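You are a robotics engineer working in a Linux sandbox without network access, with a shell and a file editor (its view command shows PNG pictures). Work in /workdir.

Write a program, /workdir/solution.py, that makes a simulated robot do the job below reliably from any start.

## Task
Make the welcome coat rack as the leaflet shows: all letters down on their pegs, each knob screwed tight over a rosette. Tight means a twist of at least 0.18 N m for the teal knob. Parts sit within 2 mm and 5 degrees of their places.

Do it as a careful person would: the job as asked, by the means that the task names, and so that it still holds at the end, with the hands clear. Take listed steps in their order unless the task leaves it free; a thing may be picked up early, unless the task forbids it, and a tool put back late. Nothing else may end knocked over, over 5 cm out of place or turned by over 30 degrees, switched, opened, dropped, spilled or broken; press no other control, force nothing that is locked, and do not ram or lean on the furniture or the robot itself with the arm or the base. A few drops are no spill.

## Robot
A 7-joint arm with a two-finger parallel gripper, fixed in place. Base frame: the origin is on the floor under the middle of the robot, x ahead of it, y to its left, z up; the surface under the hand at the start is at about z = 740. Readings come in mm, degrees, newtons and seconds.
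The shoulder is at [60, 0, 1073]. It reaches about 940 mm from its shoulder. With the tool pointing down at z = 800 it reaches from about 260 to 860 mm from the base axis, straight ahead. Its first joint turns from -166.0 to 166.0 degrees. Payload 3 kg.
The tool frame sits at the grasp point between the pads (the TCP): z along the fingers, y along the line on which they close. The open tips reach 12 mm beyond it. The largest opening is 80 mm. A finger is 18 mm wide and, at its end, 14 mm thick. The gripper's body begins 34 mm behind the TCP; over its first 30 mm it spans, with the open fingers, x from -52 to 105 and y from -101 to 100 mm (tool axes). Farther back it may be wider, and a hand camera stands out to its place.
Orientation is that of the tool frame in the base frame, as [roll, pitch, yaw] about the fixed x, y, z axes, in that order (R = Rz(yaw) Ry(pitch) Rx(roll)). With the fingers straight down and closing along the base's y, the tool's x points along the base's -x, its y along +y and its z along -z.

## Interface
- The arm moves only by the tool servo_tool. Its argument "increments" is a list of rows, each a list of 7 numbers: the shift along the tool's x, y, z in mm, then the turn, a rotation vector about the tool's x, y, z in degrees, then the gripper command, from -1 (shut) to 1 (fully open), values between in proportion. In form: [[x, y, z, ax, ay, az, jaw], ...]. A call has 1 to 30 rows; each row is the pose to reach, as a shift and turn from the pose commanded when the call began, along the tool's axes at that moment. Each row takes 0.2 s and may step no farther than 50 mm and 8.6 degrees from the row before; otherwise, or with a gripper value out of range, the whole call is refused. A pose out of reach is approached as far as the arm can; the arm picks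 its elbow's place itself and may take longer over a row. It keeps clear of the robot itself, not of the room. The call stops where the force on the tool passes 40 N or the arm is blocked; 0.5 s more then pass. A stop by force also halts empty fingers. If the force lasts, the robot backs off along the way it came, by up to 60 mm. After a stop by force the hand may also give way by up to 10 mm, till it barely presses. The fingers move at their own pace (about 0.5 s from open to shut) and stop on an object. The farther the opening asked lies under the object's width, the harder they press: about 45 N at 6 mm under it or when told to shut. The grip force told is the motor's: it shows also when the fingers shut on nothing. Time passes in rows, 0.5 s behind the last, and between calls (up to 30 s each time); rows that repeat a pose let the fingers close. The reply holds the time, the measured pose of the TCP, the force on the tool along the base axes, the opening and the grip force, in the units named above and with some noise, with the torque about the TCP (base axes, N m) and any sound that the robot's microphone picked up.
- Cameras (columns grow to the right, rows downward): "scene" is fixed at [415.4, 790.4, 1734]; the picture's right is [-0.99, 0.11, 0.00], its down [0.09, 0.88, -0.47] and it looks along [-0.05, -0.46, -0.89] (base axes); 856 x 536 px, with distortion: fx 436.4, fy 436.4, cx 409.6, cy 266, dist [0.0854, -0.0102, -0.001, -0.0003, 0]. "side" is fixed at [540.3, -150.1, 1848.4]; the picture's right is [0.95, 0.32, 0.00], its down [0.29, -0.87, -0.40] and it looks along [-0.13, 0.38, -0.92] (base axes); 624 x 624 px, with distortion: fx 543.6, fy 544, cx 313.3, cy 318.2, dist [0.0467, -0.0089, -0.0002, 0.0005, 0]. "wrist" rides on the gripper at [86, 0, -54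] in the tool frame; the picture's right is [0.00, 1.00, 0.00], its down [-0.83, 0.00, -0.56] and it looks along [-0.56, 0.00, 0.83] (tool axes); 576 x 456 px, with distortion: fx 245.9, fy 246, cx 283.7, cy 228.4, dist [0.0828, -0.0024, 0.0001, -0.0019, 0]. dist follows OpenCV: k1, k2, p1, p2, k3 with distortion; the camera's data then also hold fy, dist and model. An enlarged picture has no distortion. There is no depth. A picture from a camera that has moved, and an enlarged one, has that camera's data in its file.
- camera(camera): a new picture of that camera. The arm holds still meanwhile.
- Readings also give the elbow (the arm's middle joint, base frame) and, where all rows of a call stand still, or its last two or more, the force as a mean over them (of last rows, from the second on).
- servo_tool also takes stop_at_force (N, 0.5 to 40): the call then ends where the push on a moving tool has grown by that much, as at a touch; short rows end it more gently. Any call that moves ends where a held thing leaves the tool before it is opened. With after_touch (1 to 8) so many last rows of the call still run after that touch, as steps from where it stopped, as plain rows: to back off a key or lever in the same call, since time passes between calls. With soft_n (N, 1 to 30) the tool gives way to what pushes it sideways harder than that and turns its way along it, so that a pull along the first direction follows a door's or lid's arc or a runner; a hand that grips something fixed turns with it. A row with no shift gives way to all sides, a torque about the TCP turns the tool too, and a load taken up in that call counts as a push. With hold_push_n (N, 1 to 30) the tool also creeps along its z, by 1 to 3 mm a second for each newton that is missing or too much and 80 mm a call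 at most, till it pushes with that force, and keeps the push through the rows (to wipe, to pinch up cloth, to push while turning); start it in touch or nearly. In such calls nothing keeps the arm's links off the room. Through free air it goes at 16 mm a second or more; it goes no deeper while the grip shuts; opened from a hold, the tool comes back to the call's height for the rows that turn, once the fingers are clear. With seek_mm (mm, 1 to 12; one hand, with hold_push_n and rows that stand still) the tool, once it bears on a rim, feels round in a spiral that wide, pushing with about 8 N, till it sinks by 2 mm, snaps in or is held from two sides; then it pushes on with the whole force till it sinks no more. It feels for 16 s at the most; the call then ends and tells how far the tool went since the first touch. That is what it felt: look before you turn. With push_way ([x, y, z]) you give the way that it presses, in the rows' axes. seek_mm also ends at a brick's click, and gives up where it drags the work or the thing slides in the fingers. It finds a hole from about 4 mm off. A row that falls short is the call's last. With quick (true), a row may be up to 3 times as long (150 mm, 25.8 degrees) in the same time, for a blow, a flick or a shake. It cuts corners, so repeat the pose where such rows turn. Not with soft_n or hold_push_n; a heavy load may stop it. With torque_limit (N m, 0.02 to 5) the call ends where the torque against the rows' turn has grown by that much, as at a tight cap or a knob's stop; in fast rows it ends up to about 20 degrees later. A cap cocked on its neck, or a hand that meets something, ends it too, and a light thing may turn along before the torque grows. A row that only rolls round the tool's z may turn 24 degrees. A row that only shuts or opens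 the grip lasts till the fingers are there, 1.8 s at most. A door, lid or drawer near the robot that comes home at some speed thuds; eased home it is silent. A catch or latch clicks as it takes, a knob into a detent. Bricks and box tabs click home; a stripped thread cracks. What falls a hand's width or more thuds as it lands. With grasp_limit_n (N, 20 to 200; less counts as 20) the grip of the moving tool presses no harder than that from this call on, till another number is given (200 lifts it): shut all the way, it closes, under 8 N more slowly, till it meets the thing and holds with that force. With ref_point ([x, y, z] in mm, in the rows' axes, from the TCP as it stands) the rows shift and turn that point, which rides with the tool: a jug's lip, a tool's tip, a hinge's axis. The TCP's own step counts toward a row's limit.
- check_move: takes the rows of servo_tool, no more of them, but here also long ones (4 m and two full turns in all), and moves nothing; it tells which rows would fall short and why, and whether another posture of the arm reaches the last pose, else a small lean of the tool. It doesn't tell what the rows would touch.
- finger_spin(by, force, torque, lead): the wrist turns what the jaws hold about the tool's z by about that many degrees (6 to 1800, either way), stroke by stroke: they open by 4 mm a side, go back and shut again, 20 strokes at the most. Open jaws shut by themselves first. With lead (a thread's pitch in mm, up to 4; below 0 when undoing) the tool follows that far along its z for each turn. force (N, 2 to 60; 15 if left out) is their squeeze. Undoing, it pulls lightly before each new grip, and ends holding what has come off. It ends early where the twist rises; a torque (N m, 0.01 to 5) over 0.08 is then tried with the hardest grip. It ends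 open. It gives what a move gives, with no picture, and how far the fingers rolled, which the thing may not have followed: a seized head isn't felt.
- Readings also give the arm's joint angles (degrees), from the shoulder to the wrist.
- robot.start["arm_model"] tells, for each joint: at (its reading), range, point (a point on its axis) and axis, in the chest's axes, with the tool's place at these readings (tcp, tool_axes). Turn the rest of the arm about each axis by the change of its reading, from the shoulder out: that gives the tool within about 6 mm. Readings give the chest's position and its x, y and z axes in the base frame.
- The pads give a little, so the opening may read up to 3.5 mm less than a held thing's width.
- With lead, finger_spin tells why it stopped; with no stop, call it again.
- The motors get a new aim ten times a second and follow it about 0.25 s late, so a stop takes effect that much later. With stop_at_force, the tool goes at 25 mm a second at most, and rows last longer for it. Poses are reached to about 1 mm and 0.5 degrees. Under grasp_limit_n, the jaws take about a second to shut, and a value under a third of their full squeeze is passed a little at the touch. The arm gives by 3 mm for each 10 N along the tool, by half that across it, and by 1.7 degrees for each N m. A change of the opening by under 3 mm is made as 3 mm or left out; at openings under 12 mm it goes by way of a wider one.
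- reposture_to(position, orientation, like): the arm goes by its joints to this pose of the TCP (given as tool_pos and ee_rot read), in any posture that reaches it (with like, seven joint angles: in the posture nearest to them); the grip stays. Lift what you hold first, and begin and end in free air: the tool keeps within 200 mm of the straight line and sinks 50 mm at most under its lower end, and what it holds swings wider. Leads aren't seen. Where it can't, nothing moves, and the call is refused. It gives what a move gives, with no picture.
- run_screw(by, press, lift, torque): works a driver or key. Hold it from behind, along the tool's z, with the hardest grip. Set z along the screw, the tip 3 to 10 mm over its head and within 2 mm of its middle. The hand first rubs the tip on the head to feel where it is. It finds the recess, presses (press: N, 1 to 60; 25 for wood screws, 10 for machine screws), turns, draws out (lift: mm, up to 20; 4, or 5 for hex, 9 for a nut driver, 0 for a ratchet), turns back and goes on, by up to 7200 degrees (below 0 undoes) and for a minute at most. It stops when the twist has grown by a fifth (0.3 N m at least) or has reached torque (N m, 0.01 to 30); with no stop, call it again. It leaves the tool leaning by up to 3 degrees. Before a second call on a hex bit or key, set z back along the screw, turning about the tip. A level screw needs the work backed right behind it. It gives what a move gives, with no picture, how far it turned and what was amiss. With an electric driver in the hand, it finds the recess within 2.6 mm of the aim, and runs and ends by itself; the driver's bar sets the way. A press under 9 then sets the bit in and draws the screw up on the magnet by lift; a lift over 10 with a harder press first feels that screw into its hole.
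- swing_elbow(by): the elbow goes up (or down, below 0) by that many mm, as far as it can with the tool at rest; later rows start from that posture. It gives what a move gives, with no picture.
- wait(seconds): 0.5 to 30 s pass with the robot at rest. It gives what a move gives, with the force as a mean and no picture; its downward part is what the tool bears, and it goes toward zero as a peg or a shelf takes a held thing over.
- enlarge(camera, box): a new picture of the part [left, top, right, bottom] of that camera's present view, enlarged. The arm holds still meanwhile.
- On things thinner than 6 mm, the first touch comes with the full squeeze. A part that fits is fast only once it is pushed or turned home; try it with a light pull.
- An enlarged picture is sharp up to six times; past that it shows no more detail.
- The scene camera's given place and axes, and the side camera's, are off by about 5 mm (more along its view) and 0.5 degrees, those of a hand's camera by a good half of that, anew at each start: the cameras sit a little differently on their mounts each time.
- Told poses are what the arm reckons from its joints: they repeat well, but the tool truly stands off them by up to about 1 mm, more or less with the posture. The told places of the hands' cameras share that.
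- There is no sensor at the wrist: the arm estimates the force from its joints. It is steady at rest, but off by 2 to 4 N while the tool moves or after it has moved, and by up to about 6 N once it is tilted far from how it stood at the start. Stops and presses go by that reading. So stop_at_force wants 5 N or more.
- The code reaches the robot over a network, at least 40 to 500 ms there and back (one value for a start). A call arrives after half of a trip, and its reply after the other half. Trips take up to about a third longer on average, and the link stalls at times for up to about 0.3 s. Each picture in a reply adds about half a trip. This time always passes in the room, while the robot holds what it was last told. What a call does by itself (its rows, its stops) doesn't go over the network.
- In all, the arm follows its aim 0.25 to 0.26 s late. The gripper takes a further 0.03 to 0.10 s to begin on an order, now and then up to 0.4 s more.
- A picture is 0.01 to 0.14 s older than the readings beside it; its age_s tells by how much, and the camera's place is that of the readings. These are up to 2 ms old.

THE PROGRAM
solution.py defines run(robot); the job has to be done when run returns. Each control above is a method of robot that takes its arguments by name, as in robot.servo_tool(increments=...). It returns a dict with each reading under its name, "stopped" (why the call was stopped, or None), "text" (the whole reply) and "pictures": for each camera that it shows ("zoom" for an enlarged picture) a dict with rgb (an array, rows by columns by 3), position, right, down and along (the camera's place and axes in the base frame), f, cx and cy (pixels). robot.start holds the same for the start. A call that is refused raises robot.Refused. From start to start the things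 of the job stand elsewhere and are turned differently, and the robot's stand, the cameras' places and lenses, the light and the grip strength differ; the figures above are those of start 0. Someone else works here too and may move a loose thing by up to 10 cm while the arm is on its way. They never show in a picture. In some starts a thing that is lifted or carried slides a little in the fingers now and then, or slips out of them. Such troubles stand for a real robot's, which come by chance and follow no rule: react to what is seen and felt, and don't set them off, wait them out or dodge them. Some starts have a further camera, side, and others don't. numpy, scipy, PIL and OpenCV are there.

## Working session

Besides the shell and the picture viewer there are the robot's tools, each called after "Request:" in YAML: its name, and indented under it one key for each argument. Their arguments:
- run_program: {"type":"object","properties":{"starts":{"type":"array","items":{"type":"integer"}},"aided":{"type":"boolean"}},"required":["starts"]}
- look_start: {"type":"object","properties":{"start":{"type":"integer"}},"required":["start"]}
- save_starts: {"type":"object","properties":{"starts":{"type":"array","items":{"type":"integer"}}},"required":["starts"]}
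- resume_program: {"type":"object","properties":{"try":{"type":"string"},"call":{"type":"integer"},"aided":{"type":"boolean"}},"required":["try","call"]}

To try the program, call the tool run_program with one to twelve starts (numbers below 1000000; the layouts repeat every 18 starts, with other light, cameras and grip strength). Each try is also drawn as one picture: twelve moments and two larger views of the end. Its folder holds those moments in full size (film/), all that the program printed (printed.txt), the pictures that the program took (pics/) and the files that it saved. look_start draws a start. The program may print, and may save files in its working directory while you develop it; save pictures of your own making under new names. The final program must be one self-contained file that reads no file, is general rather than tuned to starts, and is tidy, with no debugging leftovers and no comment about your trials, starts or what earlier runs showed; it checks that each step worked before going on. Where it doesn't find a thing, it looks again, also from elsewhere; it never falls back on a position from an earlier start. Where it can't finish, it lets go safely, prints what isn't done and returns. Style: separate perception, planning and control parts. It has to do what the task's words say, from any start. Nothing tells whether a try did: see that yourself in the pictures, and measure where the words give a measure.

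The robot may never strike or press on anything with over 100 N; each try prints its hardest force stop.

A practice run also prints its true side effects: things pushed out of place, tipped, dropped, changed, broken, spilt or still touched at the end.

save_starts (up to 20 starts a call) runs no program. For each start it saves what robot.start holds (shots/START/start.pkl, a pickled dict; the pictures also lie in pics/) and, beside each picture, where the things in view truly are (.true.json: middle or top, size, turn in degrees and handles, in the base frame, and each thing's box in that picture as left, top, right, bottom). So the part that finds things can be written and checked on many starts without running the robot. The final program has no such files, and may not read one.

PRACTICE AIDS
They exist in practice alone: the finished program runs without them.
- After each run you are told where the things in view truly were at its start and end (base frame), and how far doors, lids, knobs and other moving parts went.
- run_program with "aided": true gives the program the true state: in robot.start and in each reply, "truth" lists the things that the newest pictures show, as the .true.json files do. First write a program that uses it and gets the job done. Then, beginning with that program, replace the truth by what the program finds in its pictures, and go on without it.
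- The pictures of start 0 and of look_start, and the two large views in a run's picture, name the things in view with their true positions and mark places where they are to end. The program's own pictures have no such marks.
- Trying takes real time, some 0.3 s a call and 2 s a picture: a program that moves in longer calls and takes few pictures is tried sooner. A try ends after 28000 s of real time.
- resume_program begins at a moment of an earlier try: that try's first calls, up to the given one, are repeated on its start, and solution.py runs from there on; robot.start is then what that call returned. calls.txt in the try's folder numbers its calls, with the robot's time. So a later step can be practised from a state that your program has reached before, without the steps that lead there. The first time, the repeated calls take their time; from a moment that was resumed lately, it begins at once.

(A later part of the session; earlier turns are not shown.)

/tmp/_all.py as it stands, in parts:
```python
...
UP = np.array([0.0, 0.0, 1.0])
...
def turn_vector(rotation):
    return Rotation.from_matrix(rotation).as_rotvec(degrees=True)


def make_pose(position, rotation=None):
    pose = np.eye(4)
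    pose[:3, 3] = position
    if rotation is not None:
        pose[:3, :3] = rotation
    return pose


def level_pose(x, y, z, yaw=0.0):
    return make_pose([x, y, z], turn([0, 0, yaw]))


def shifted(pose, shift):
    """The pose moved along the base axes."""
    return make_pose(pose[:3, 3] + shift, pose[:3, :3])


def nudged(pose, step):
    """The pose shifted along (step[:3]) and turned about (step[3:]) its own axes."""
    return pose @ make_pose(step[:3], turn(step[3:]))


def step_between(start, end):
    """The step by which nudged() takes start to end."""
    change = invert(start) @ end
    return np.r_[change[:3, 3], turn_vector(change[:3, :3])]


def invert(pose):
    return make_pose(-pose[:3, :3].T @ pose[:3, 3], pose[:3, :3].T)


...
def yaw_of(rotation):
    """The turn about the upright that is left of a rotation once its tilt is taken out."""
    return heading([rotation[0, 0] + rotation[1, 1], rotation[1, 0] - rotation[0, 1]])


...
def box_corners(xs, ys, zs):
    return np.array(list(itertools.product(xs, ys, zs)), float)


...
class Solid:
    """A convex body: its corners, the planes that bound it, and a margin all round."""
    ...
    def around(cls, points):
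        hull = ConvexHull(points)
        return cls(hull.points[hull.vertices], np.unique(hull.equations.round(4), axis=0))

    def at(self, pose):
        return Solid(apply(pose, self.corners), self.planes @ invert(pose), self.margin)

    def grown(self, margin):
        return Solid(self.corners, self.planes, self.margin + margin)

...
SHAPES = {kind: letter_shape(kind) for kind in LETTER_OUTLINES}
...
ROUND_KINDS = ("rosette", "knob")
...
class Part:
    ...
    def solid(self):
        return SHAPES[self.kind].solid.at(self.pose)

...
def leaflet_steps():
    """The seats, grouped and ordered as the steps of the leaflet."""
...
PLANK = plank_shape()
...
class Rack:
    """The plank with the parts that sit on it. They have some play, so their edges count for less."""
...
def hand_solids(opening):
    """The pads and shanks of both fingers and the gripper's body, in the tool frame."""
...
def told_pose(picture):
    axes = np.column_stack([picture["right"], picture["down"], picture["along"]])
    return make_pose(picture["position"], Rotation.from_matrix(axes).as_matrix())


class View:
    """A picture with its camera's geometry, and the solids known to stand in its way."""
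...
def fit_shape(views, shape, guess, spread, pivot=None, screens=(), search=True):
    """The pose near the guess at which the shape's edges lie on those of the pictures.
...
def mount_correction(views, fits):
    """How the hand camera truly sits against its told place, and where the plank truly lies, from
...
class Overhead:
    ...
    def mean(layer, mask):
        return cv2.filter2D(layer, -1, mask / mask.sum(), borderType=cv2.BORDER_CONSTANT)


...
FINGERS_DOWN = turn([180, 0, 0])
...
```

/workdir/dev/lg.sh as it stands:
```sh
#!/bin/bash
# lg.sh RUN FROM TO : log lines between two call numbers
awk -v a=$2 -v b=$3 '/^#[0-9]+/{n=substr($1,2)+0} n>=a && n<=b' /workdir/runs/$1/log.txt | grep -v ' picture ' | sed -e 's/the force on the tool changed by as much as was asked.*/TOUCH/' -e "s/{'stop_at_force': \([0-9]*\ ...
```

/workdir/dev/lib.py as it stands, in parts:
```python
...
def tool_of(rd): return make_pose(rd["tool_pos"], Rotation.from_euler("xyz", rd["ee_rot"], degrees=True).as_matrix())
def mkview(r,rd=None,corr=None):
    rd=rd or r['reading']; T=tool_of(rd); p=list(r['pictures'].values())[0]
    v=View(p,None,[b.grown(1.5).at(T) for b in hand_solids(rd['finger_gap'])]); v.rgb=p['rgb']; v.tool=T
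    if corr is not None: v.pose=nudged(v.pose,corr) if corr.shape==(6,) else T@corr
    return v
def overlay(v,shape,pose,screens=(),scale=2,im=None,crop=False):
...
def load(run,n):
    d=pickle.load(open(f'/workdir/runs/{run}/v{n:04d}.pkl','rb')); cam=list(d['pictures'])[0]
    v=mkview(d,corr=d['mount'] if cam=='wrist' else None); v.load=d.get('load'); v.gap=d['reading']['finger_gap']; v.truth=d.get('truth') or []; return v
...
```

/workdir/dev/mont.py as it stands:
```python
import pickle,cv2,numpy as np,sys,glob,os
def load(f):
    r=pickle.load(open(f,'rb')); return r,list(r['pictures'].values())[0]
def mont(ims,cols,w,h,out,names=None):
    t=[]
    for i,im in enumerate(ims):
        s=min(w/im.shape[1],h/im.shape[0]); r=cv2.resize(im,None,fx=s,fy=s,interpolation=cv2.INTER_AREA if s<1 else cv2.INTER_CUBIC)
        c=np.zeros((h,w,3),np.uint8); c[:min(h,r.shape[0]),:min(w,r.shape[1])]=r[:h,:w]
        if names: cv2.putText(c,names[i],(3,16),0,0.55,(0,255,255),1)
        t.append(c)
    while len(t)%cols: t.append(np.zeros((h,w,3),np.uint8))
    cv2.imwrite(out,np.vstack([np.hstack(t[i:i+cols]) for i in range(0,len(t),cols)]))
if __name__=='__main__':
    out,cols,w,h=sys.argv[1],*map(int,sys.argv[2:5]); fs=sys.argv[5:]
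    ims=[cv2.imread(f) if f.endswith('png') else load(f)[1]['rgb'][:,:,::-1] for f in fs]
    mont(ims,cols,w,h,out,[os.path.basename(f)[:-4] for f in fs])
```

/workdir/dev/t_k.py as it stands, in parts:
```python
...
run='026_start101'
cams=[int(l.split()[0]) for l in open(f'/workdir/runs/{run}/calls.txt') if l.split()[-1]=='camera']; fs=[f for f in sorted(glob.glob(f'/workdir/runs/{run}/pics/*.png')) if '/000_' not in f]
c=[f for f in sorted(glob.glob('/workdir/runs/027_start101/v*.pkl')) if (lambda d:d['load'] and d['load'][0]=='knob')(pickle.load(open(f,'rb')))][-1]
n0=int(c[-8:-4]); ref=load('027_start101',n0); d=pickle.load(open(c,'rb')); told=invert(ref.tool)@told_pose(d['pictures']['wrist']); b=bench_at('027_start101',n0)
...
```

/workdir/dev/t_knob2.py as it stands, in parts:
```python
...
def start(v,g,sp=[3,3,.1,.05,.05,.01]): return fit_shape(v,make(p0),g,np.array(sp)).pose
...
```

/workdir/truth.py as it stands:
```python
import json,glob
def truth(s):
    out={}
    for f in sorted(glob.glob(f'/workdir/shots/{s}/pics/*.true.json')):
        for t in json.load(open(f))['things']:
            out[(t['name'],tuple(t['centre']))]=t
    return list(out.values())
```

View /tmp/m.png

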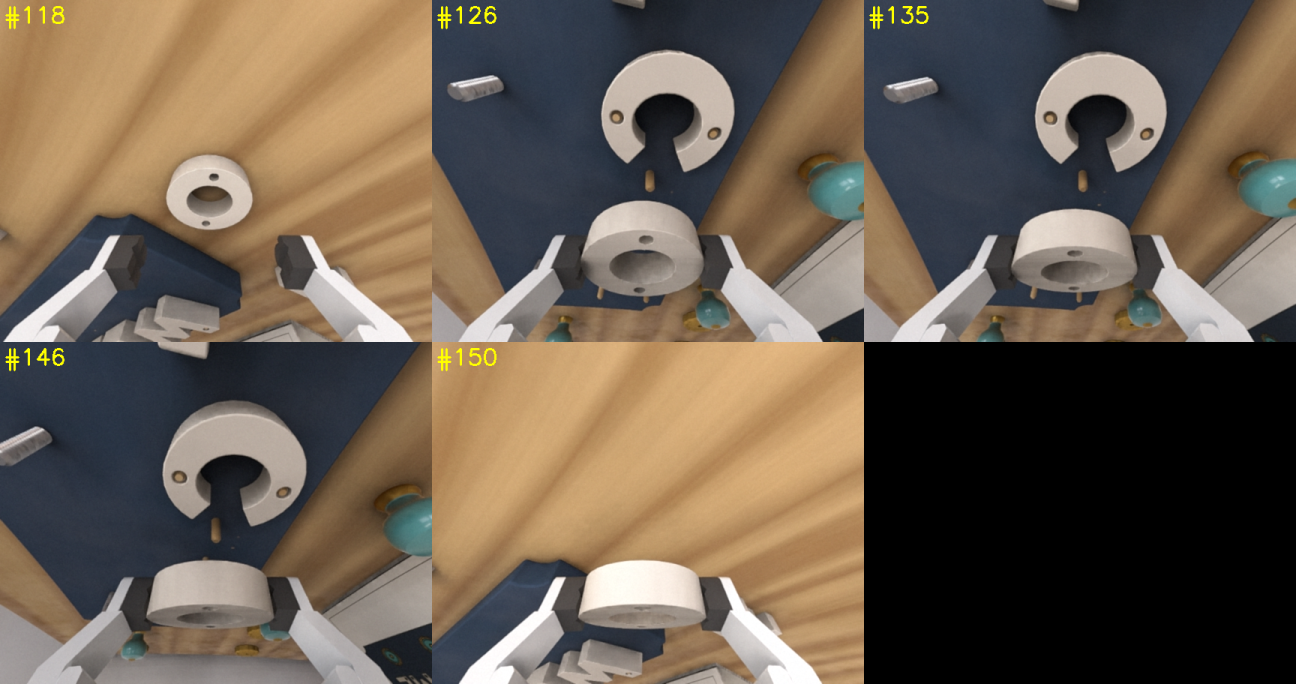

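```bash
cd /workdir && for s in 101 17; do for n in $(grep seek_mm runs/028_start$s/log.txt | sed 's/^#\([0-9]*\).*/\1/'); do echo "== $s $n"; dev/lg.sh 028_start$s $((n-7)) $((n+4)) 200; done; done
```

```text
== 101 221
#214 t431.5 n7  [493.4 230.5 830.9] [180.0 -0.3 -159.3] F [-0.2 -0.9 0.0] gap 34.6 j [51 18 -21 138 15 26 -3]
   fit knob 0.89/177 [ 0.37  0.11  0.22 -0.14 -0.17  0.  ] at [493.47 230.45 803.38]
   fit plank 0.94/266 [-0.8  -0.07 -0.26 -0.12  0.11 -0.06] at [536.47  86.15 762.07]
#216 t433.8 n4  [494.0 229.9 812.4] [-179.9 -0.4 -159.3] F [-1.7 1.0 0.7] gap 34.6 j [50 21 -19 138 17 24 -5]
#217 t435.3 n3  [493.1 231.2 813.2] [-179.6 -0.8 -158.8] F [-0.7 1.5 -0.7] gap 34.6 j [50 21 -20 138 16 24 -4]
#218 t436.7 n3  [493.8 230.8 813.2] [179.7 -0.8 -159.3] F [-0.3 1.7 -0.1] gap 34.6 j [49 21 -19 138 17 24 -5]
#219 t438.2 n3  [492.7 230.8 812.8] [-179.9 -0.5 -159.3] F [-0.9 0.9 0.0] gap 34.6 j [50 21 -19 138 17 24 -5]
#220 t440.4 n12 f10 [493.6 230.6 809.8] [-179.9 -0.5 -159.3] F [-1.6 0.4 -0.3] gap 34.6 j [49 21 -19 138 17 24 -5] stopped in row 7: TOUCH
#221 t448.9 n5 {'hold_push_n': 15 'seek_mm': 4} [494.8 228.7 805.5] [-179.9 -0.8 -159.6] F [-2.7 2.2 1.5] gap 34.6 j [48 22 -18 137 17 24 -5] the tool went since the first touch: [1.1 -2.0 -4.3] stopp
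>> screw_tight 
#222 t500.9 finge n0 {'by': 720 'lead': 1.0 'torque': 0.26} [494.8 228.3 803.5] [-179.7 -1.2 -160.0] F [-0.3 1.3 2.8] gap 53.8 j [30 21 -2 138 1 23 7] fingers rolled: 720.0 strokes: 6
#223 t502.1 n2  [493.0 230.4 802.5] [-180.0 -0.1 -159.9] F [-1.3 1.1 2.6] gap 53.8 j [30 21 -2 138 2 21 7]
#224 t503.6 n3  [493.8 230.3 801.1] [180.0 0.3 -160.3] F [-3.7 1.8 1.9] gap 53.8 j [30 21 -2 138 2 20 7]
#225 t505.0 n3  [494.0 230.4 802.7] [-179.6 -0.1 -159.8] F [-1.0 1.0 1.3] gap 53.8 j [30 21 -2 138 1 21 7]
== 17 154
#147 t263.6 n30  [612.2 286.5 825.6] [179.7 0.6 135.1] F [-0.7 0.7 -0.4] gap 55.4 j [55 37 -28 110 26 39 56]
#148 t264.6 n2  [612.6 287.0 808.4] [-179.8 0.4 135.2] F [0.2 -1.2 0.0] gap 55.4 j [54 39 -27 109 27 38 55]
   fit E 0.90/185 [-0.39  0.18  0.75  0.23 -0.08 -0.25] at [615.47 283.74 792.35]
   fit plank 0.99/160 [ 0.02 -0.1  -0.43 -0.02 -0.05  0.16] at [460.83 389.79 761.37]
#150 t266.2 n3  [612.9 287.2 795.7] [-179.8 0.4 134.7] F [0.9 -1.1 0.6] gap 55.4 j [53 41 -26 109 28 37 55]
#151 t267.4 n3  [612.5 286.8 796.2] [179.5 0.1 134.7] F [-0.2 -0.8 0.1] gap 55.4 j [53 40 -26 109 28 36 54]
#152 t268.6 n3  [612.7 287.6 795.6] [179.7 0.6 135.0] F [0.5 -0.5 -0.3] gap 55.4 j [53 40 -26 109 28 36 55]
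#153 t270.6 n21 f10 [612.9 287.7 792.2] [179.7 0.3 135.0] F [-0.4 -0.2 1.1] gap 55.4 j [53 41 -26 109 28 36 54] stopped in row 7: TOUCH
#154 t273.2 n5 {'hold_push_n': 15 'seek_mm': 4} [613.2 287.3 777.6] [179.2 0.2 135.6] F [-0.1 -1.3 0.4] gap 55.4 j [52 42 -24 109 29 34 53] the tool went since the first touch: [0.3 -0.2 -14.1] stoppe
#155 t274.7 n3  [613.2 287.2 777.6] [179.2 0.2 135.6] F [0.9 -1.5 1.3] gap 68.2 j [52 42 -24 109 29 34 53]
#156 t276.3 n5  [612.7 286.6 819.6] [179.2 0.2 135.6] F [0.4 -0.6 -1.3] gap 68.2 j [53 37 -27 110 26 38 55]
   fit plank 0.99/149 [-0.04  0.01 -0.41 -0.08 -0.14  0.09] at [460.81 389.83 760.96]
   fit E 0.84/183 [-0.57  0.32  0.51  0.53  0.28  0.55] at [615.51 285.13 762.27]
>> fill rosette (-145.0 -41.0 0.0)
>> approach 
#158 t278.2 n4  [694.1 228.4 819.7] [-179.9 0.1 131.0] F [0.6 -1.0 0.3] gap 59.3 j [44 45 -27 96 27 45 53]
== 17 273
#266 t631.1 n19  [431.7 359.3 830.8] [-179.7 0.1 -134.6] F [1.6 -1.9 -0.6] gap 34.7 j [44 19 0 134 0 27 -1]
   fit knob 0.89/177 [-0.15  0.12  0.39 -0.01 -0.11  0.01] at [431.83 359.6  803.2 ]
   fit plank 0.96/467 [-0.01  0.33 -0.14  0.04 -0.09 -0.  ] at [460.57 389.51 762.11]
#268 t633.0 n4  [431.4 360.1 812.5] [-179.3 -0.2 -135.1] F [0.1 -1.7 0.3] gap 34.7 j [45 22 -1 133 -1 25 0]
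#269 t634.2 n3  [432.2 360.2 812.5] [-179.5 -0.7 -135.1] F [0.2 -0.5 -0.5] gap 34.7 j [44 22 0 133 -1 26 0]
#270 t635.5 n3  [431.0 360.4 812.9] [-179.6 -0.2 -134.5] F [1.1 -1.0 -1.3] gap 34.7 j [44 22 0 133 -1 25 0]
#271 t636.7 n3  [431.0 360.5 812.6] [-179.6 -0.2 -135.0] F [0.5 -1.7 -0.6] gap 34.7 j [47 22 -2 133 1 25 -1]
#272 t638.6 n12 f10 [431.7 360.6 809.8] [-179.6 -0.2 -135.0] F [-1.1 -1.6 2.7] gap 34.7 j [46 23 -2 133 1 24 -1] stopped in row 6: TOUCH
#273 t648.0 n5 {'hold_push_n': 15 'seek_mm': 4} [433.0 358.9 805.6] [-179.4 -0.8 -135.1] F [-0.6 -0.6 1.6] gap 34.7 j [46 23 -2 133 0 25 -1] the tool went since the first touch: [1.0 -1.7 -4.4] stoppe
>> screw_tight 
#274 t700.7 finge n0 {'by': 720 'lead': 1.0 'torque': 0.26} [433.6 358.6 803.7] [-178.6 -1.3 -135.5] F [-0.3 -1.5 0.0] gap 53.8 j [45 24 -1 132 -2 26 2] fingers rolled: 720.0 strokes: 6
#275 t701.8 n2  [431.6 360.3 801.9] [180.0 0.1 -135.5] F [1.0 -1.6 0.7] gap 53.8 j [44 24 0 133 0 23 0]
#276 t754.5 finge n0 {'by': 720 'lead': 1.0 'torque': 0.26} [431.4 359.3 801.0] [-179.0 0.4 -135.9] F [0.6 -1.0 -0.9] gap 53.8 j [44 24 0 134 -3 22 2] fingers rolled: 720.0 strokes: 6
#277 t755.5 n2  [432.0 360.9 801.0] [179.9 -0.1 -135.8] F [0.0 -1.6 -1.1] gap 53.8 j [43 24 1 133 -1 23 1]
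```

```bash
cd /workdir && cat > dev/t_miss.py <<'EOF'
import sys,glob
for d in sorted(sum((glob.glob(f'/workdir/runs/{r}_start*') for r in sys.argv[1:]),[])):
    c=[l.split() for l in open(d+'/calls.txt')]; t=[0]+[float(x[1]) for x in c]
    dur=[t[i+1]-t[i] for i in range(len(c))]
    out=[]
    for i,x in enumerate(c):
        if x[-1]!='camera': continue
        j=i+1
        while j<len(c) and c[j][-1]=='servo_tool' and dur[j]<2.0: j+=1
        # short feel followed by a long call
        if j+1<len(c) and 1<=j-i-1<=4 and c[j][-1]==c[j+1][-1]=='servo_tool' and dur[j]<3.2 and dur[j+1]>3.5: out.append((int(c[j+1][0]),round(dur[j+1],1)))
    print(d[-12:],len(c),out)
EOF
python3 dev/t_miss.py 025 026 027 028 029
```

```text
/025_start17 355 []
/025_start37 474 []
/025_start38 374 []
/025_start41 337 []
/025_start44 342 []
/025_start45 459 []
/025_start47 336 []
/025_start49 419 []
/025_start50 314 []
026_start100 380 []
026_start101 345 [(88, 3.6)]
026_start102 373 []
026_start103 354 []
026_start104 340 []
026_start105 379 []
026_start106 360 []
026_start107 380 []
026_start108 368 [(137, 17.8)]
027_start101 320 []
027_start107 372 []
028_start101 322 [(221, 8.5)]
028_start107 404 []
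/028_start17 322 []
029_start109 326 []
029_start110 370 []
029_start111 363 []
029_start112 397 []
029_start113 336 []
029_start114 325 []
029_start115 339 [(93, 18.7), (204, 3.6)]
029_start116 344 []
029_start117 416 [(131, 11.9), (141, 17.2)]
029_start118 331 []
```

```bash
cd /workdir/dev && cat > t_replay.py <<'EOF'
from lib import *
import json
from PIL import Image
def pic(run,n):
    f=f'/workdir/runs/{run}/pics/{n:03d}_wrist'; p=json.load(open(f+'.json')); p['rgb']=np.array(Image.open(f+'.png').convert('RGB')); return p
def setup(run,x,y,yaw,tool0):
    told=invert(tool0)@told_pose(pic(run,0))
    vs=[View(pic(run,n)) for n in (8,10,12,14)]
    g=fit_shape([View(pic(run,6))],PLANK,level_pose(x,y,762,yaw),np.array([5,5,1.5,.2,.2,1.])).pose
    for v in vs: v.screens=[s.grown(1.5).at(v.pose@invert(told)) for s in hand_solids(84.5)]
    fits=[fit_shape([v],PLANK,g,np.array([3,3,2,.3,.3,.6])) for v in vs]
    corr,plank=mount_correction(vs,fits)
    def view(n,gap):
        p=pic(run,n); T=told_pose(p)@invert(told)
        v=View(p,T@nudged(told,corr),[s.grown(1.5).at(T) for s in hand_solids(gap+4.5)]); v.rgb=p['rgb']; v.tool=T; return v
    print('corr',corr,'plank',plank[:3,3],yaw_of(plank))
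    return view,plank
EOF
python3 - <<'EOF'
import json
print(json.load(open('/workdir/runs/029_start117/pics/000_wrist.json')))
print(json.load(open('/workdir/runs/029_start115/pics/000_wrist.json')))
EOF
ls /workdir/shots | head -30; cat data.py
```

```text
{'position': [425.3, 210.0, 1118.6], 'right': [-0.0026, 1.0, -0.0007], 'down': [0.8271, 0.0026, 0.5621], 'along': [0.5621, 0.0009, -0.8271], 'f': 245.9, 'cx': 283.7, 'cy': 228.4, 'fy': 246.0, 'dist': [0.0828, -0.0024, 0.0001, -0.0019, 0], 'model': 'radial', 'age_s': 0.049}
{'position': [346.9, 168.3, 1046.3], 'right': [-0.0006, 1.0, 0.0004], 'down': [0.8273, 0.0003, 0.5618], 'along': [0.5618, 0.0007, -0.8273], 'f': 245.9, 'cx': 283.7, 'cy': 228.4, 'fy': 246.0, 'dist': [0.0828, -0.0024, 0.0001, -0.0019, 0], 'model': 'radial', 'age_s': 0.016}
0
1
10
11
12
13
14
15
16
17
2
3
4
5
6
7
8
9
import sys,glob,pickle,json,numpy as np
sys.path.insert(0,'/workdir')
from truth import truth
LEAF={0:(735,433,-44),1:(578,585,-42),2:(622,520,-57),3:(632,477,-49),4:(631,631,-47),5:(615,488,-45),6:(601,662,-47),7:(663,573,-51),8:(588,666,-48),9:(663,599,-46),10:(847,-58,-93),11:(763,183,-96),12:(833,-77,-90),13:(598,565,-43),14:(795,401,-45),15:(584,559,-46),16:(605,552,-47),17:(723,536,-44)}
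def folder(s): return glob.glob(f'/workdir/runs/00[89]_start{s}')[0]
def shot(s,n): return pickle.load(open(f'{folder(s)}/{n}.pkl','rb'))
def kind(n): return n.split()[1].upper() if 'letter' in n else n.split()[-1]
def things(s): return [(kind(t['name']),t['centre'],t['yaw']) for t in truth(s) if 'leaflet' not in t['name']]
```

Request:
save_starts:
  starts: [115,117]

```text
shots/115: start.pkl, pics/000_scene.true.json, pics/000_wrist.true.json, pics/000_side.true.json
shots/117: start.pkl, pics/000_scene.true.json, pics/000_wrist.true.json, pics/000_side.true.json
```

```bash
cd /workdir/dev && cat > t_rep2.py <<'EOF'
from t_replay import *
seats=[s for st in leaflet_steps() for s in st]
ims=[]
for s,(x,y,yaw),kind,k,nlook,nal in ((115,(498,373,-39),'C',3,81,(90,98)),(117,(444,399,-48),'O',4,118,(126,135))):
    st=pickle.load(open(f'/workdir/shots/{s}/start.pkl','rb'))
    tr=json.load(open(f'/workdir/shots/{s}/pics/000_scene.true.json'))
    view,plank=setup(f'029_start{s}',x,y,yaw,tool_of(st))
    ts=tr if isinstance(tr,list) else tr['things']
    print([t for t in ts if 'plank' in t['name']])
    for n in nal:
        v=view(n,55); T=v.tool
        print(s,n,'tool',T[:3,3],turn_vector(T[:3,:3]@FINGERS_DOWN.T))
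        pf=fit_shape([v],Rack(seats[:k]),plank,np.array([2,2,1.5,.2,.2,.4])*(1 if n==nal[0] or s==117 else 4),screens=[Solid.around(box_corners((-30,30),(-30,30),(-3,16))).at(T)])
        print('  plank',pf.support,pf.edge_count,step_between(plank,pf.pose))
        g=shifted(pf.pose@make_pose(seats[k].place),31.3*UP)
        if kind=='O' and n==126: pass
        for sp in ([2,.5,2,.5,4,.5],[3,1,3,2,8,5]):
            f=fit_shape([v],SHAPES[kind],g,np.array(sp,float),T)
            print('  load',round(f.support,2),f.edge_count,'vs hover goal (tool axes)',step_between(T,f.pose@invert(g)@T),'in tool',(invert(T)@f.pose)[:3,3],turn_vector((invert(T)@f.pose)[:3,:3]@FINGERS_DOWN))
        im=overlay(v,SHAPES[kind],f.pose,scale=3); im=overlay(v,Rack(seats[:k]),pf.pose,[SHAPES[kind].solid.at(f.pose)],scale=3,im=im)
        ims.append(im[450:1350,400:1350])
mont(ims,2,760,720,'/tmp/m.png')
EOF
python3 t_rep2.py
```

```text
Traceback (most recent call last):
  File "/workdir/dev/t_rep2.py", line 7, in <module>
    view,plank=setup(f'029_start{s}',x,y,yaw,tool_of(st))
               ~~~~~^^^^^^^^^^^^^^^^^^^^^^^^^^^^^^^^^^^^^
  File "/workdir/dev/t_replay.py", line 8, in setup
    vs=[View(pic(run,n)) for n in (8,10,12,14)]
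             ~~~^^^^^^^
  File "/workdir/dev/t_replay.py", line 5, in pic
    f=f'/workdir/runs/{run}/pics/{n:03d}_wrist'; p=json.load(open(f+'.json')); p['rgb']=np.array(Image.open(f+'.png').convert('RGB')); return p
                                                             ~~~~^^^^^^^^^^^
FileNotFoundError: [Errno 2] No such file or directory: '/workdir/runs/029_start115/pics/008_wrist.json'
```

View /tmp/m.png

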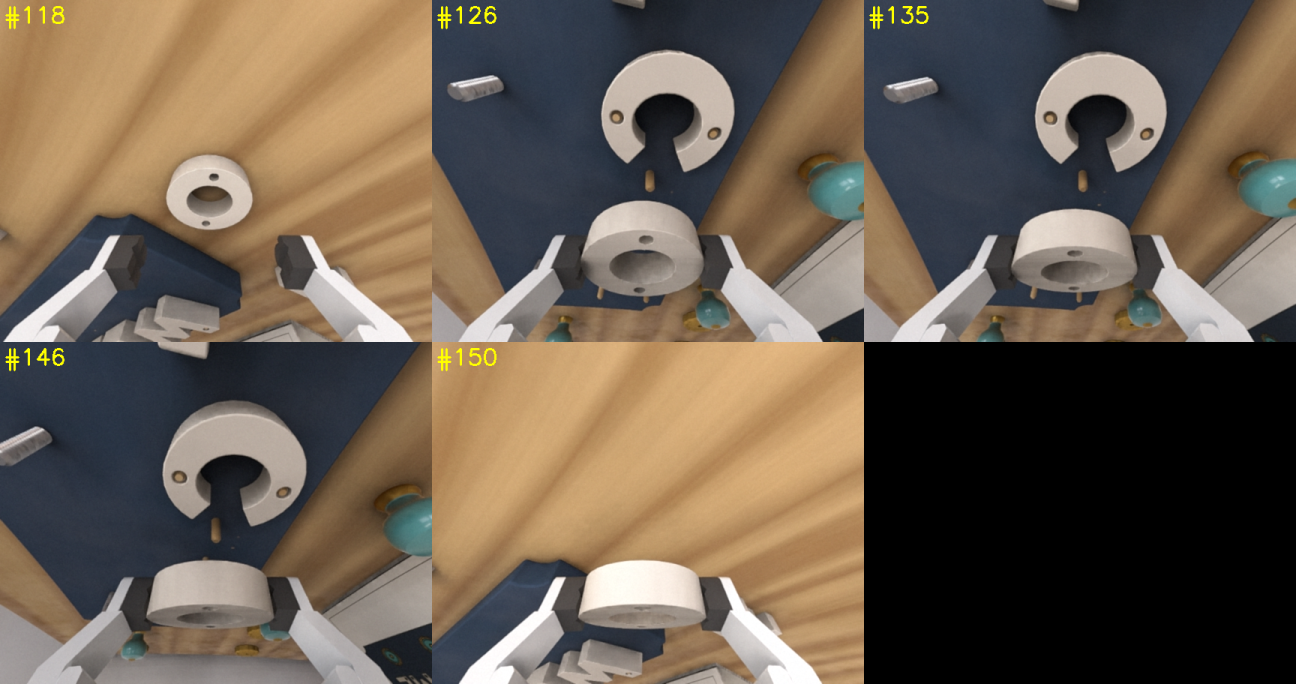

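```bash
cd /workdir/dev && python3 - <<'EOF'
s=open('t_replay.py').read()
s=s.replace("""    f=f'/workdir/runs/{run}/pics/{n:03d}_wrist'; p=""","""    cams=[int(l.split()[0]) for l in open(f'/workdir/runs/{run}/calls.txt') if l.split()[-1]=='camera']; fs=[f for f in sorted(glob.glob(f'/workdir/runs/{run}/pics/*.png')) if '/000_' not in f]
    f=fs[cams.index(n)][:-4] if n else f'/workdir/runs/{run}/pics/000_wrist'; p=""")
open('t_replay.py','w').write(s)
EOF
python3 t_rep2.py
```

```text
corr [-0.98 -2.36  2.28  0.01  0.15  0.07] plank [497.01 374.43 762.06] -39.51929651296816
[{'name': 'blue plank', 'centre': [498.0, 373.0, 761.0], 'size': [470.0, 165.0, 43.0], 'yaw': -39.0, 'tilt': 0, 'foot_top_z': [740.0, 783.0], 'box': [305, 148, 417, 326]}]
115 90 tool [518.56 403.16 808.98] [ -0.61   0.07 -39.44]
  plank 0.9897435897435898 195 [-0.08  0.24 -0.41 -0.24  0.05 -0.02]
  load 0.89 174 vs hover goal (tool axes) [-0.12  0.44  0.38  0.2   0.47 -2.63] in tool [ 1.09  0.81 16.67] [ 0.36  0.24 -2.53]
  load 0.94 178 vs hover goal (tool axes) [-0.09  0.46  0.35 -0.07  0.5  -3.69] in tool [ 1.13  0.89 16.64] [ 0.09  0.27 -3.59]
115 98 tool [519.04 403.94 809.12] [ -0.45   0.69 -42.07]
  plank 0.984375 192 [-4.4  -8.51 -0.46 -0.37  0.11  1.72]
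  load 0.23 151 vs hover goal (tool axes) [-2.51 -0.01 -4.19  0.56 -1.6  -0.06] in tool [-6.52 10.14 12.47] [ 0.7  -1.21 -4.32]
  load 0.26 148 vs hover goal (tool axes) [-3.13 -0.01 -3.63  1.68 -2.01  5.14] in tool [-8.16  9.42 13.18] [ 1.82 -1.58  0.88]
corr [ 1.02 -2.47  6.45 -0.14  0.02 -0.02] plank [445.79 399.08 762.03] -47.634544995985365
[{'name': 'blue plank', 'centre': [444.0, 399.0, 761.0], 'size': [470.0, 165.0, 43.0], 'yaw': -48.0, 'tilt': 0, 'foot_top_z': [740.0, 783.0], 'box': [302, 190, 465, 388]}]
117 126 tool [508.41 381.71 807.95] [ -0.23   1.06 141.92]
  plank 1.0 145 [ 0.39  0.44 -0.08 -0.26 -0.09 -0.06]
  load 0.83 181 vs hover goal (tool axes) [-0.12  0.02  0.16  0.22 -0.15 -0.29] in tool [-2.05  0.64 15.05] [  -0.4    -0.   -170.67]
  load 0.87 182 vs hover goal (tool axes) [-0.19 -0.22  0.21  0.01 -0.23 -5.19] in tool [-2.08  0.62 15.09] [  -0.33   -0.31 -175.57]
117 135 tool [508.7  381.58 808.59] [ -0.39   0.71 141.81]
  plank 0.9931506849315068 146 [ 1.15  1.45 -0.14 -0.27 -0.09 -0.09]
  load 0.82 185 vs hover goal (tool axes) [-0.47 -0.7  -2.82  0.06  8.54 -0.42] in tool [-0.61  0.66 12.96] [ -13.36    1.27 -170.38]
  load 0.8 185 vs hover goal (tool axes) [-0.26 -0.37 -2.92  0.66  8.57  5.72] in tool [-0.53  0.68 12.89] [ -12.93    2.07 -164.25]
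```

View /tmp/m.png

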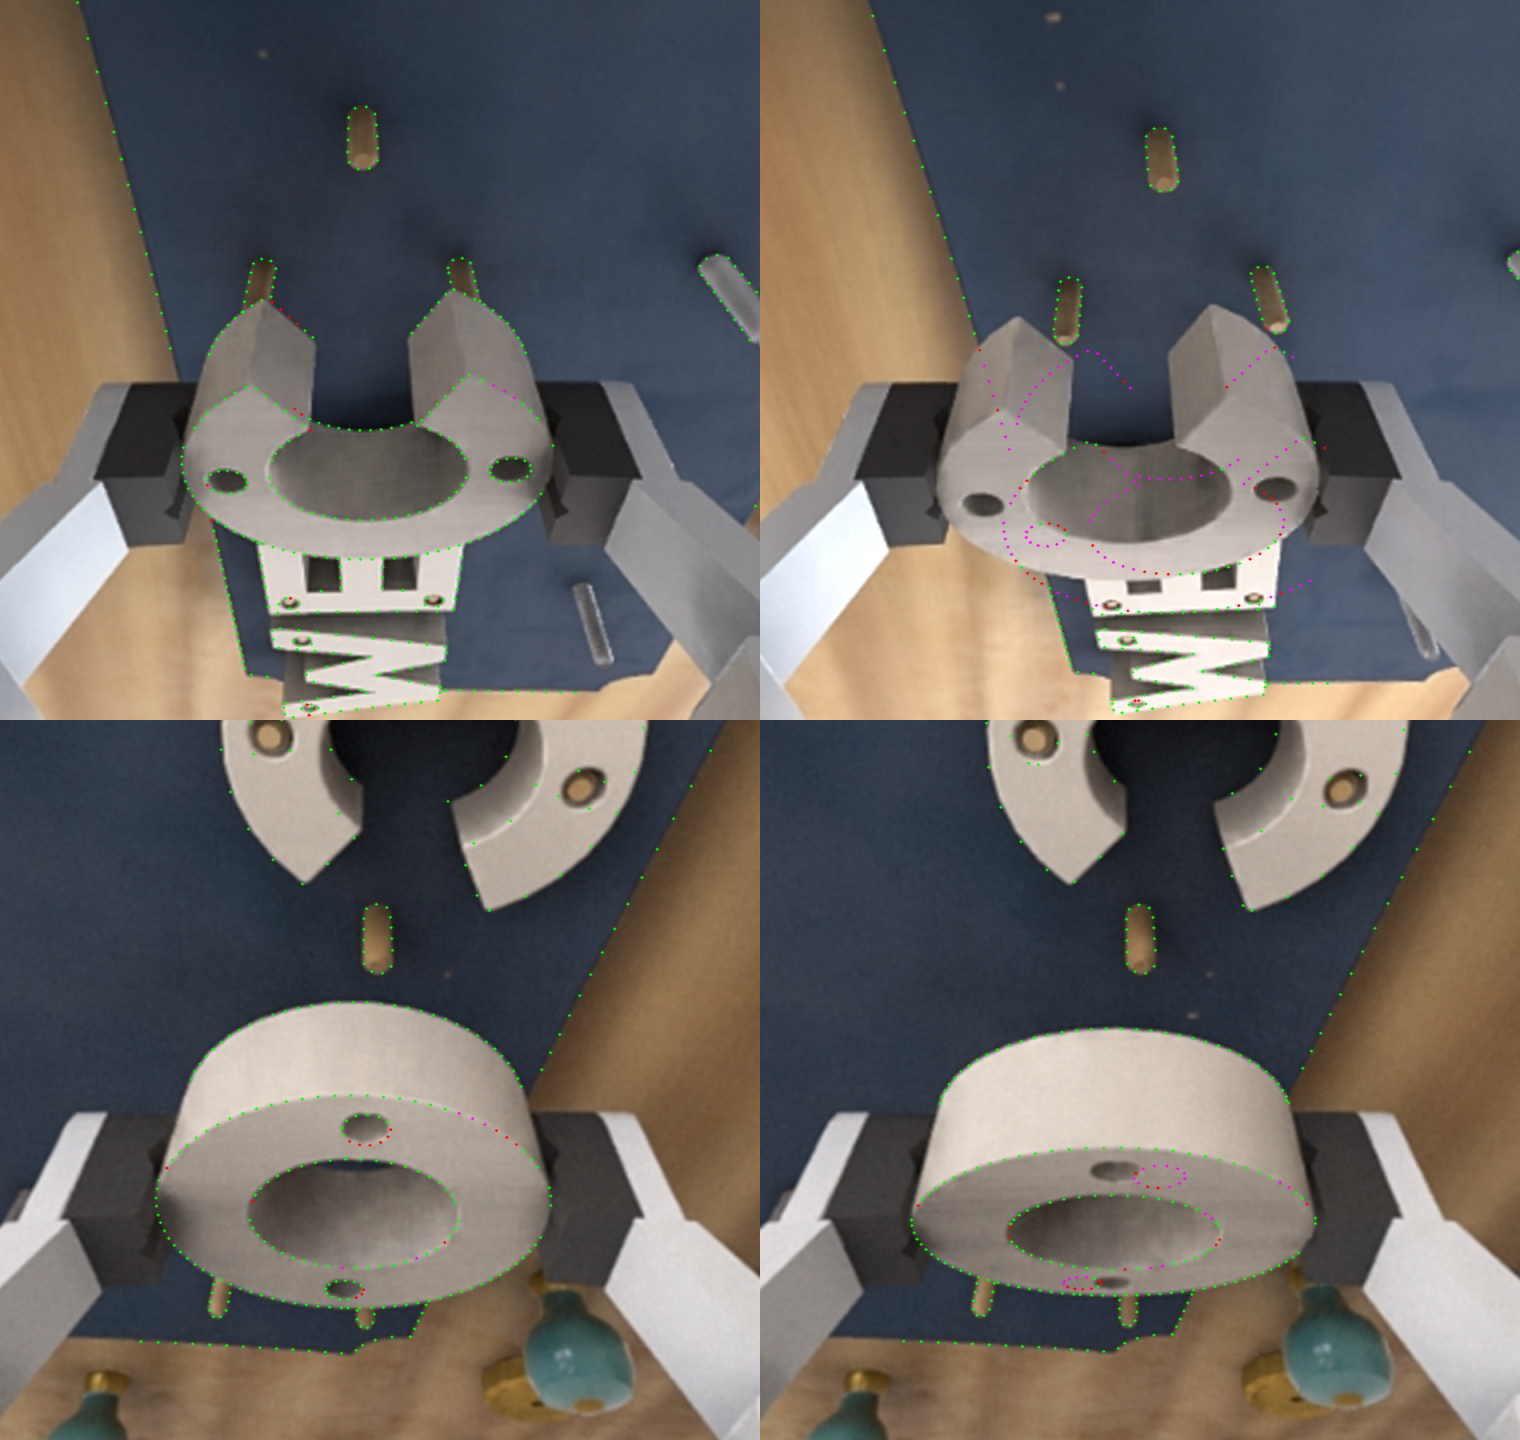

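```bash
cd /workdir/dev && cat > t_held0.py <<'EOF'
from lib import *
cases=[]
for f in sorted(glob.glob('/workdir/runs/0[12]*_start*/v*.pkl')):
    try: d=pickle.load(open(f,'rb'))
    except Exception as e: continue
    if not d.get('load') or 'wrist' not in d['pictures'] or d.get('mount') is None: continue
    kind,pose=d['load']
    if kind in ROUND_KINDS or not d.get('truth'): continue
    T=tool_of(d['reading'])
    if T[2,3]>850: continue
    w=T@pose
    ts=[t for t in d['truth'] if t['name']==f'wooden {kind.lower()} letter' and np.linalg.norm(np.array(t['centre'][:2])-w[:2,3])<15]
    if not ts: continue
    cases.append(dict(f=f,kind=kind,pose=pose,T=T,truth=ts[0]))
pickle.dump(cases,open('/tmp/held.pkl','wb'))
import collections
print(collections.Counter(c['kind'] for c in cases)); print(cases[-1]['truth'])
for k in 'WELCOM':
    e=np.array([(c['truth']['yaw']-yaw_of(c['T']@c['pose'])+90)%180-90 for c in cases if c['kind']==k]); print(k,np.sort(e).round(1))
EOF
python3 t_held0.py
```

```text
Counter({'E': 105, 'L': 65, 'M': 62, 'C': 59, 'O': 57, 'W': 55})
{'name': 'wooden e letter', 'centre': [615.0, 284.0, 800.0], 'size': [40.0, 56.0, 16.0], 'yaw': -45.0, 'tilt': 1, 'foot_top_z': [792.0, 809.0]}
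W [-2.4 -1.7 -1.2 -1.1 -0.8 -0.7 -0.4 -0.4 -0.4 -0.3 -0.3 -0.3 -0.3 -0.3 -0.2 -0.2 -0.2 -0.1 -0.1 -0.1 -0.1 -0.1 -0.1 -0.1 -0.1 -0.  -0.  -0.   0.   0.   0.   0.   0.1  0.1  0.1  0.1  0.1  0.2  0.2
  0.2  0.2  0.2  0.3  0.3  0.4  0.4  0.5  0.6  0.6  0.7  0.7  0.7  0.9  1.   1.2]
E [-0.9 -0.9 -0.8 -0.8 -0.5 -0.5 -0.5 -0.4 -0.4 -0.4 -0.4 -0.4 -0.3 -0.3 -0.3 -0.3 -0.3 -0.3 -0.3 -0.2 -0.2 -0.2 -0.2 -0.2 -0.2 -0.2 -0.2 -0.2 -0.2 -0.2 -0.2 -0.2 -0.1 -0.1 -0.1 -0.1 -0.1 -0.1 -0.
 -0.  -0.  -0.  -0.  -0.   0.   0.   0.   0.   0.   0.   0.   0.   0.   0.   0.1  0.1  0.1  0.1  0.1  0.1  0.1  0.1  0.1  0.1  0.1  0.1  0.1  0.1  0.1  0.1  0.1  0.2  0.2  0.2  0.2  0.2  0.2  0.2
  0.2  0.2  0.2  0.2  0.2  0.2  0.2  0.2  0.2  0.2  0.2  0.3  0.3  0.3  0.3  0.3  0.4  0.4  0.4  0.4  0.4  0.4  0.4  0.5  0.5  0.7  0.8]
L [-0.6 -0.4 -0.3 -0.3 -0.3 -0.2 -0.2 -0.2 -0.2 -0.2 -0.2 -0.2 -0.2 -0.1 -0.1 -0.1 -0.1 -0.  -0.  -0.  -0.   0.   0.   0.   0.   0.   0.   0.   0.   0.   0.   0.1  0.1  0.1  0.1  0.1  0.1  0.1  0.1
  0.1  0.1  0.2  0.2  0.2  0.2  0.2  0.2  0.2  0.2  0.2  0.3  0.3  0.3  0.4  0.4  0.4  0.4  0.4  0.4  0.5  0.6  0.6  0.7  0.9 31.6]
C [-3.2 -0.8 -0.5 -0.5 -0.4 -0.4 -0.4 -0.3 -0.2 -0.2 -0.2 -0.2 -0.2 -0.1 -0.1 -0.  -0.  -0.  -0.  -0.   0.   0.   0.   0.1  0.1  0.1  0.1  0.1  0.1  0.2  0.2  0.2  0.2  0.2  0.2  0.2  0.2  0.2  0.3
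  0.3  0.3  0.3  0.3  0.3  0.3  0.3  0.3  0.3  0.3  0.4  0.4  0.4  0.4  0.5  0.5  0.6  0.6  0.9  3.9]
O [-1.6 -0.6 -0.5 -0.3 -0.3 -0.3 -0.2 -0.2 -0.2 -0.2 -0.2 -0.2 -0.2 -0.1 -0.1 -0.1 -0.1 -0.1 -0.1 -0.1 -0.  -0.  -0.  -0.  -0.  -0.   0.   0.   0.   0.1  0.1  0.1  0.1  0.1  0.2  0.2  0.2  0.2  0.2
  0.2  0.2  0.2  0.2  0.2  0.2  0.3  0.3  0.4  0.4  0.4  0.5  0.5  0.6  0.6  0.7  0.8  0.9]
M [-1.  -1.  -0.9 -0.8 -0.8 -0.7 -0.6 -0.6 -0.5 -0.4 -0.4 -0.4 -0.3 -0.3 -0.2 -0.2 -0.2 -0.2 -0.2 -0.2 -0.2 -0.2 -0.2 -0.2 -0.1 -0.1 -0.1 -0.1 -0.1 -0.1 -0.1 -0.  -0.  -0.   0.   0.   0.   0.   0.
  0.1  0.1  0.1  0.1  0.1  0.1  0.2  0.2  0.2  0.2  0.2  0.2  0.3  0.3  0.3  0.3  0.3  0.3  0.4  0.6  0.6  0.6  0.6]
```

```bash
cd /workdir/dev && cat > t_held1.py <<'EOF'
from lib import *
cases=pickle.load(open('/tmp/held.pkl','rb'))
S=np.array([2,.5,2,.5,4,.5])
def cur(v,kind,g):
    for slip in (1,3):
        f=fit_shape([v],SHAPES[kind],g,slip*S,v.tool)
        if f.support>.55: break
    return f
def wide(v,kind,g):
    for slip in (1,3):
        f=fit_shape([v],SHAPES[kind],g,slip*np.array([2,.5,2,.5,4,2]),v.tool)
        if f.support>.55: break
    return f
def multi(v,kind,g,yaws=(0,-3,3,-6,6,-9,9),sp=np.array([1,.5,1,.5,2,1.5]),search=False):
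    f=cur(v,kind,g)
    fits=[fit_shape([v],SHAPES[kind],f.pose@level_pose(0,0,0,y),sp,f.pose,search=search) for y in yaws]
    return max(fits,key=lambda f:f.support)
M=dict(cur=cur,wide=wide,multi=multi)
if __name__=='__main__':
  rng=np.random.default_rng(1)
  for kind in sys.argv[1]:
    res={}
    cs=[c for c in cases if c['kind']==kind and c['truth']['tilt']<6]
    for c in cs[::int(sys.argv[2])]:
        d=pickle.load(open(c['f'],'rb')); rd=dict(d['reading']); rd['finger_gap']+=4.5; v=mkview(d,rd,d['mount']); g=c['T']@c['pose']
        ty=c['truth']['yaw']; e0=(ty-yaw_of(g)+90)%180-90
        for p in (0,2,4,7,10):
            gg=g@level_pose(0,0,0,(e0 if abs(e0)>1 else 0)+p*rng.choice([-1,1]))
            for m,fn in M.items():
                t=time.time(); f=fn(v,kind,gg); res.setdefault((m,p),[]).append((abs((ty-yaw_of(f.pose)+90)%180-90),time.time()-t))
    for (m,p),e in sorted(res.items()):
        e=np.array(e); print(kind,m,p,f'n{len(e)} med {np.median(e[:,0]):.2f} p90 {np.percentile(e[:,0],90):.2f} max {e[:,0].max():.2f} >2deg {(e[:,0]>2).sum()} t {e[:,1].mean():.2f}')
EOF
(OMP_NUM_THREADS=1 python3 t_held1.py O 1 > /tmp/o.txt &  OMP_NUM_THREADS=1 python3 t_held1.py C 1 > /tmp/c.txt; wait); cat /tmp/o.txt /tmp/c.txt
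```

```text
O cur 0 n57 med 0.20 p90 0.45 max 0.58 >2deg 0 t 0.04
O cur 2 n57 med 1.00 p90 1.42 max 1.88 >2deg 0 t 0.04
O cur 4 n57 med 3.02 p90 3.64 max 4.64 >2deg 55 t 0.03
O cur 7 n57 med 6.89 p90 7.32 max 7.70 >2deg 57 t 0.03
O cur 10 n57 med 9.92 p90 10.35 max 10.90 >2deg 57 t 0.03
O multi 0 n57 med 0.21 p90 0.66 max 1.79 >2deg 0 t 0.11
O multi 2 n57 med 0.23 p90 0.61 max 1.21 >2deg 0 t 0.10
O multi 4 n57 med 0.20 p90 0.70 max 1.06 >2deg 0 t 0.10
O multi 7 n57 med 0.26 p90 0.61 max 1.64 >2deg 0 t 0.11
O multi 10 n57 med 0.19 p90 0.51 max 1.03 >2deg 0 t 0.10
O wide 0 n57 med 0.18 p90 0.42 max 0.56 >2deg 0 t 0.03
O wide 2 n57 med 0.22 p90 0.59 max 1.04 >2deg 0 t 0.03
O wide 4 n57 med 0.30 p90 1.57 max 3.61 >2deg 6 t 0.03
O wide 7 n57 med 5.40 p90 7.16 max 8.74 >2deg 44 t 0.04
O wide 10 n57 med 9.29 p90 11.05 max 11.75 >2deg 56 t 0.03
C cur 0 n59 med 0.42 p90 0.60 max 1.01 >2deg 0 t 0.04
C cur 2 n59 med 0.64 p90 1.40 max 2.28 >2deg 1 t 0.03
C cur 4 n59 med 2.02 p90 3.01 max 3.45 >2deg 30 t 0.03
C cur 7 n59 med 6.21 p90 6.76 max 7.94 >2deg 59 t 0.03
C cur 10 n59 med 9.77 p90 10.38 max 12.38 >2deg 59 t 0.03
C multi 0 n59 med 0.35 p90 0.80 max 1.86 >2deg 0 t 0.11
C multi 2 n59 med 0.46 p90 1.02 max 1.98 >2deg 0 t 0.11
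C multi 4 n59 med 0.45 p90 0.94 max 2.76 >2deg 2 t 0.11
C multi 7 n59 med 0.52 p90 0.98 max 2.30 >2deg 2 t 0.11
C multi 10 n59 med 0.40 p90 1.00 max 2.28 >2deg 1 t 0.11
C wide 0 n59 med 0.51 p90 0.76 max 1.70 >2deg 0 t 0.03
C wide 2 n59 med 0.49 p90 0.76 max 2.16 >2deg 1 t 0.03
C wide 4 n59 med 0.55 p90 0.92 max 1.89 >2deg 0 t 0.03
C wide 7 n59 med 0.68 p90 1.63 max 8.29 >2deg 6 t 0.03
C wide 10 n59 med 7.89 p90 10.50 max 15.18 >2deg 41 t 0.04
```

```bash
cd /workdir/dev && cat > t_held2.py <<'EOF'
from t_held1 import *
Y=(0,-4,4,-8,8,-12,12)
def m1(v,kind,g):
    f=cur(v,kind,g); sp=np.array([1,.5,1,.5,2,2])
    f=max((fit_shape([v],SHAPES[kind],f.pose@level_pose(0,0,0,y),sp,search=False) for y in range(-12,13,3)),key=lambda f:f.support)
    return fit_shape([v],SHAPES[kind],f.pose,sp,search=False)
def m2(v,kind,g):
    for slip in (1,3):
        f=max((fit_shape([v],SHAPES[kind],g@level_pose(0,0,0,y),slip*np.array([2,.5,2,.5,4,1.5]),v.tool) for y in Y),key=lambda f:f.support)
        if f.support>.55: break
    return f
def m3(v,kind,g):
    f=m2(v,kind,g)
    return fit_shape([v],SHAPES[kind],f.pose,np.array([2,.5,2,.5,4,1.5]),v.tool)
def m4(v,kind,g):
    f=cur(v,kind,g); sp=np.array([.3,.3,.3,.3,.3,5])
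    f=fit_shape([v],SHAPES[kind],f.pose,sp)
    return fit_shape([v],SHAPES[kind],f.pose,np.array([2,.5,2,.5,4,1.5]),v.tool)
M=dict(cur=cur,m1=m1,m2=m2,m3=m3,m4=m4)
if __name__=='__main__':
  rng=np.random.default_rng(1)
  for kind in sys.argv[1]:
    res={}
    cs=[c for c in cases if c['kind']==kind and c['truth']['tilt']<6]
    for c in cs[::int(sys.argv[2])]:
        d=pickle.load(open(c['f'],'rb')); rd=dict(d['reading']); rd['finger_gap']+=4.5; v=mkview(d,rd,d['mount']); g=c['T']@c['pose']
        ty=c['truth']['yaw']; e0=(ty-yaw_of(g)+90)%180-90
        for p in (0,3,6,10,-5):
            gg=g@level_pose(0,0,0,(e0 if abs(e0)>1 else 0)+p*rng.choice([-1,1]))
            if p<0: gg=nudged(v.tool,np.array([rng.uniform(-3,3),0,rng.uniform(-4,4),0,rng.uniform(-8,8),0]))@invert(v.tool)@gg
            for m,fn in M.items():
                t=time.time(); f=fn(v,kind,gg); res.setdefault((m,p),[]).append((abs((ty-yaw_of(f.pose)+90)%180-90),time.time()-t))
    for m in M:
        print(kind,m,' | '.join(f'{p}: {np.median(e[:,0]):.2f} {np.percentile(e[:,0],90):.2f} {e[:,0].max():.1f} >{(e[:,0]>2).sum()}' for (mm,p),e in ((k,np.array(x)) for k,x in res.items()) if mm==m),f't {np.array(res[m,0])[:,1].mean():.2f}')
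EOF
(OMP_NUM_THREADS=1 python3 t_held2.py O 1 > /tmp/o.txt &  OMP_NUM_THREADS=1 python3 t_held2.py C 1 > /tmp/c.txt; wait); cat /tmp/o.txt /tmp/c.txt
```

```text
O cur 0: 0.20 0.45 0.6 >0 | 3: 1.69 2.28 3.2 >13 | 6: 5.73 6.17 6.8 >57 | 10: 9.96 10.42 10.9 >57 | -5: 4.58 5.08 5.8 >57 t 0.04
O m1 0: 0.18 0.43 1.1 >0 | 3: 0.19 0.43 0.9 >0 | 6: 0.19 0.43 0.8 >0 | 10: 0.18 0.42 0.9 >0 | -5: 0.18 0.43 0.9 >0 t 0.15
O m2 0: 0.24 0.53 0.7 >0 | 3: 0.27 0.64 2.2 >1 | 6: 0.27 0.68 1.4 >0 | 10: 0.27 0.68 1.4 >0 | -5: 0.29 0.60 1.5 >0 t 0.24
O m3 0: 0.18 0.42 0.6 >0 | 3: 0.18 0.46 1.3 >0 | 6: 0.18 0.47 0.7 >0 | 10: 0.17 0.47 0.7 >0 | -5: 0.18 0.46 1.0 >0 t 0.28
O m4 0: 0.18 0.42 0.7 >0 | 3: 0.18 0.45 14.1 >1 | 6: 0.20 0.58 16.4 >5 | 10: 0.44 15.72 17.0 >23 | -5: 0.19 0.54 15.9 >4 t 0.11
C cur 0: 0.42 0.60 1.0 >0 | 3: 1.34 2.13 2.9 >10 | 6: 4.77 5.48 6.5 >59 | 10: 9.73 10.40 12.4 >59 | -5: 3.20 4.05 4.9 >51 t 0.04
C m1 0: 0.50 0.80 1.9 >0 | 3: 0.52 0.81 1.9 >0 | 6: 0.52 0.82 1.9 >0 | 10: 0.54 0.83 1.9 >0 | -5: 0.53 0.80 1.9 >0 t 0.14
C m2 0: 0.42 0.83 1.9 >0 | 3: 0.39 0.81 2.6 >1 | 6: 0.40 0.86 3.2 >1 | 10: 0.40 0.86 3.2 >1 | -5: 0.43 0.95 1.9 >0 t 0.24
C m3 0: 0.54 0.83 1.9 >0 | 3: 0.51 0.77 1.9 >0 | 6: 0.52 0.82 2.1 >1 | 10: 0.52 0.80 2.1 >1 | -5: 0.54 0.80 1.9 >0 t 0.28
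C m4 0: 0.51 0.81 1.9 >0 | 3: 0.50 0.84 1.9 >0 | 6: 0.52 0.82 2.0 >0 | 10: 0.53 0.84 1.9 >0 | -5: 0.52 0.82 2.0 >0 t 0.10
```

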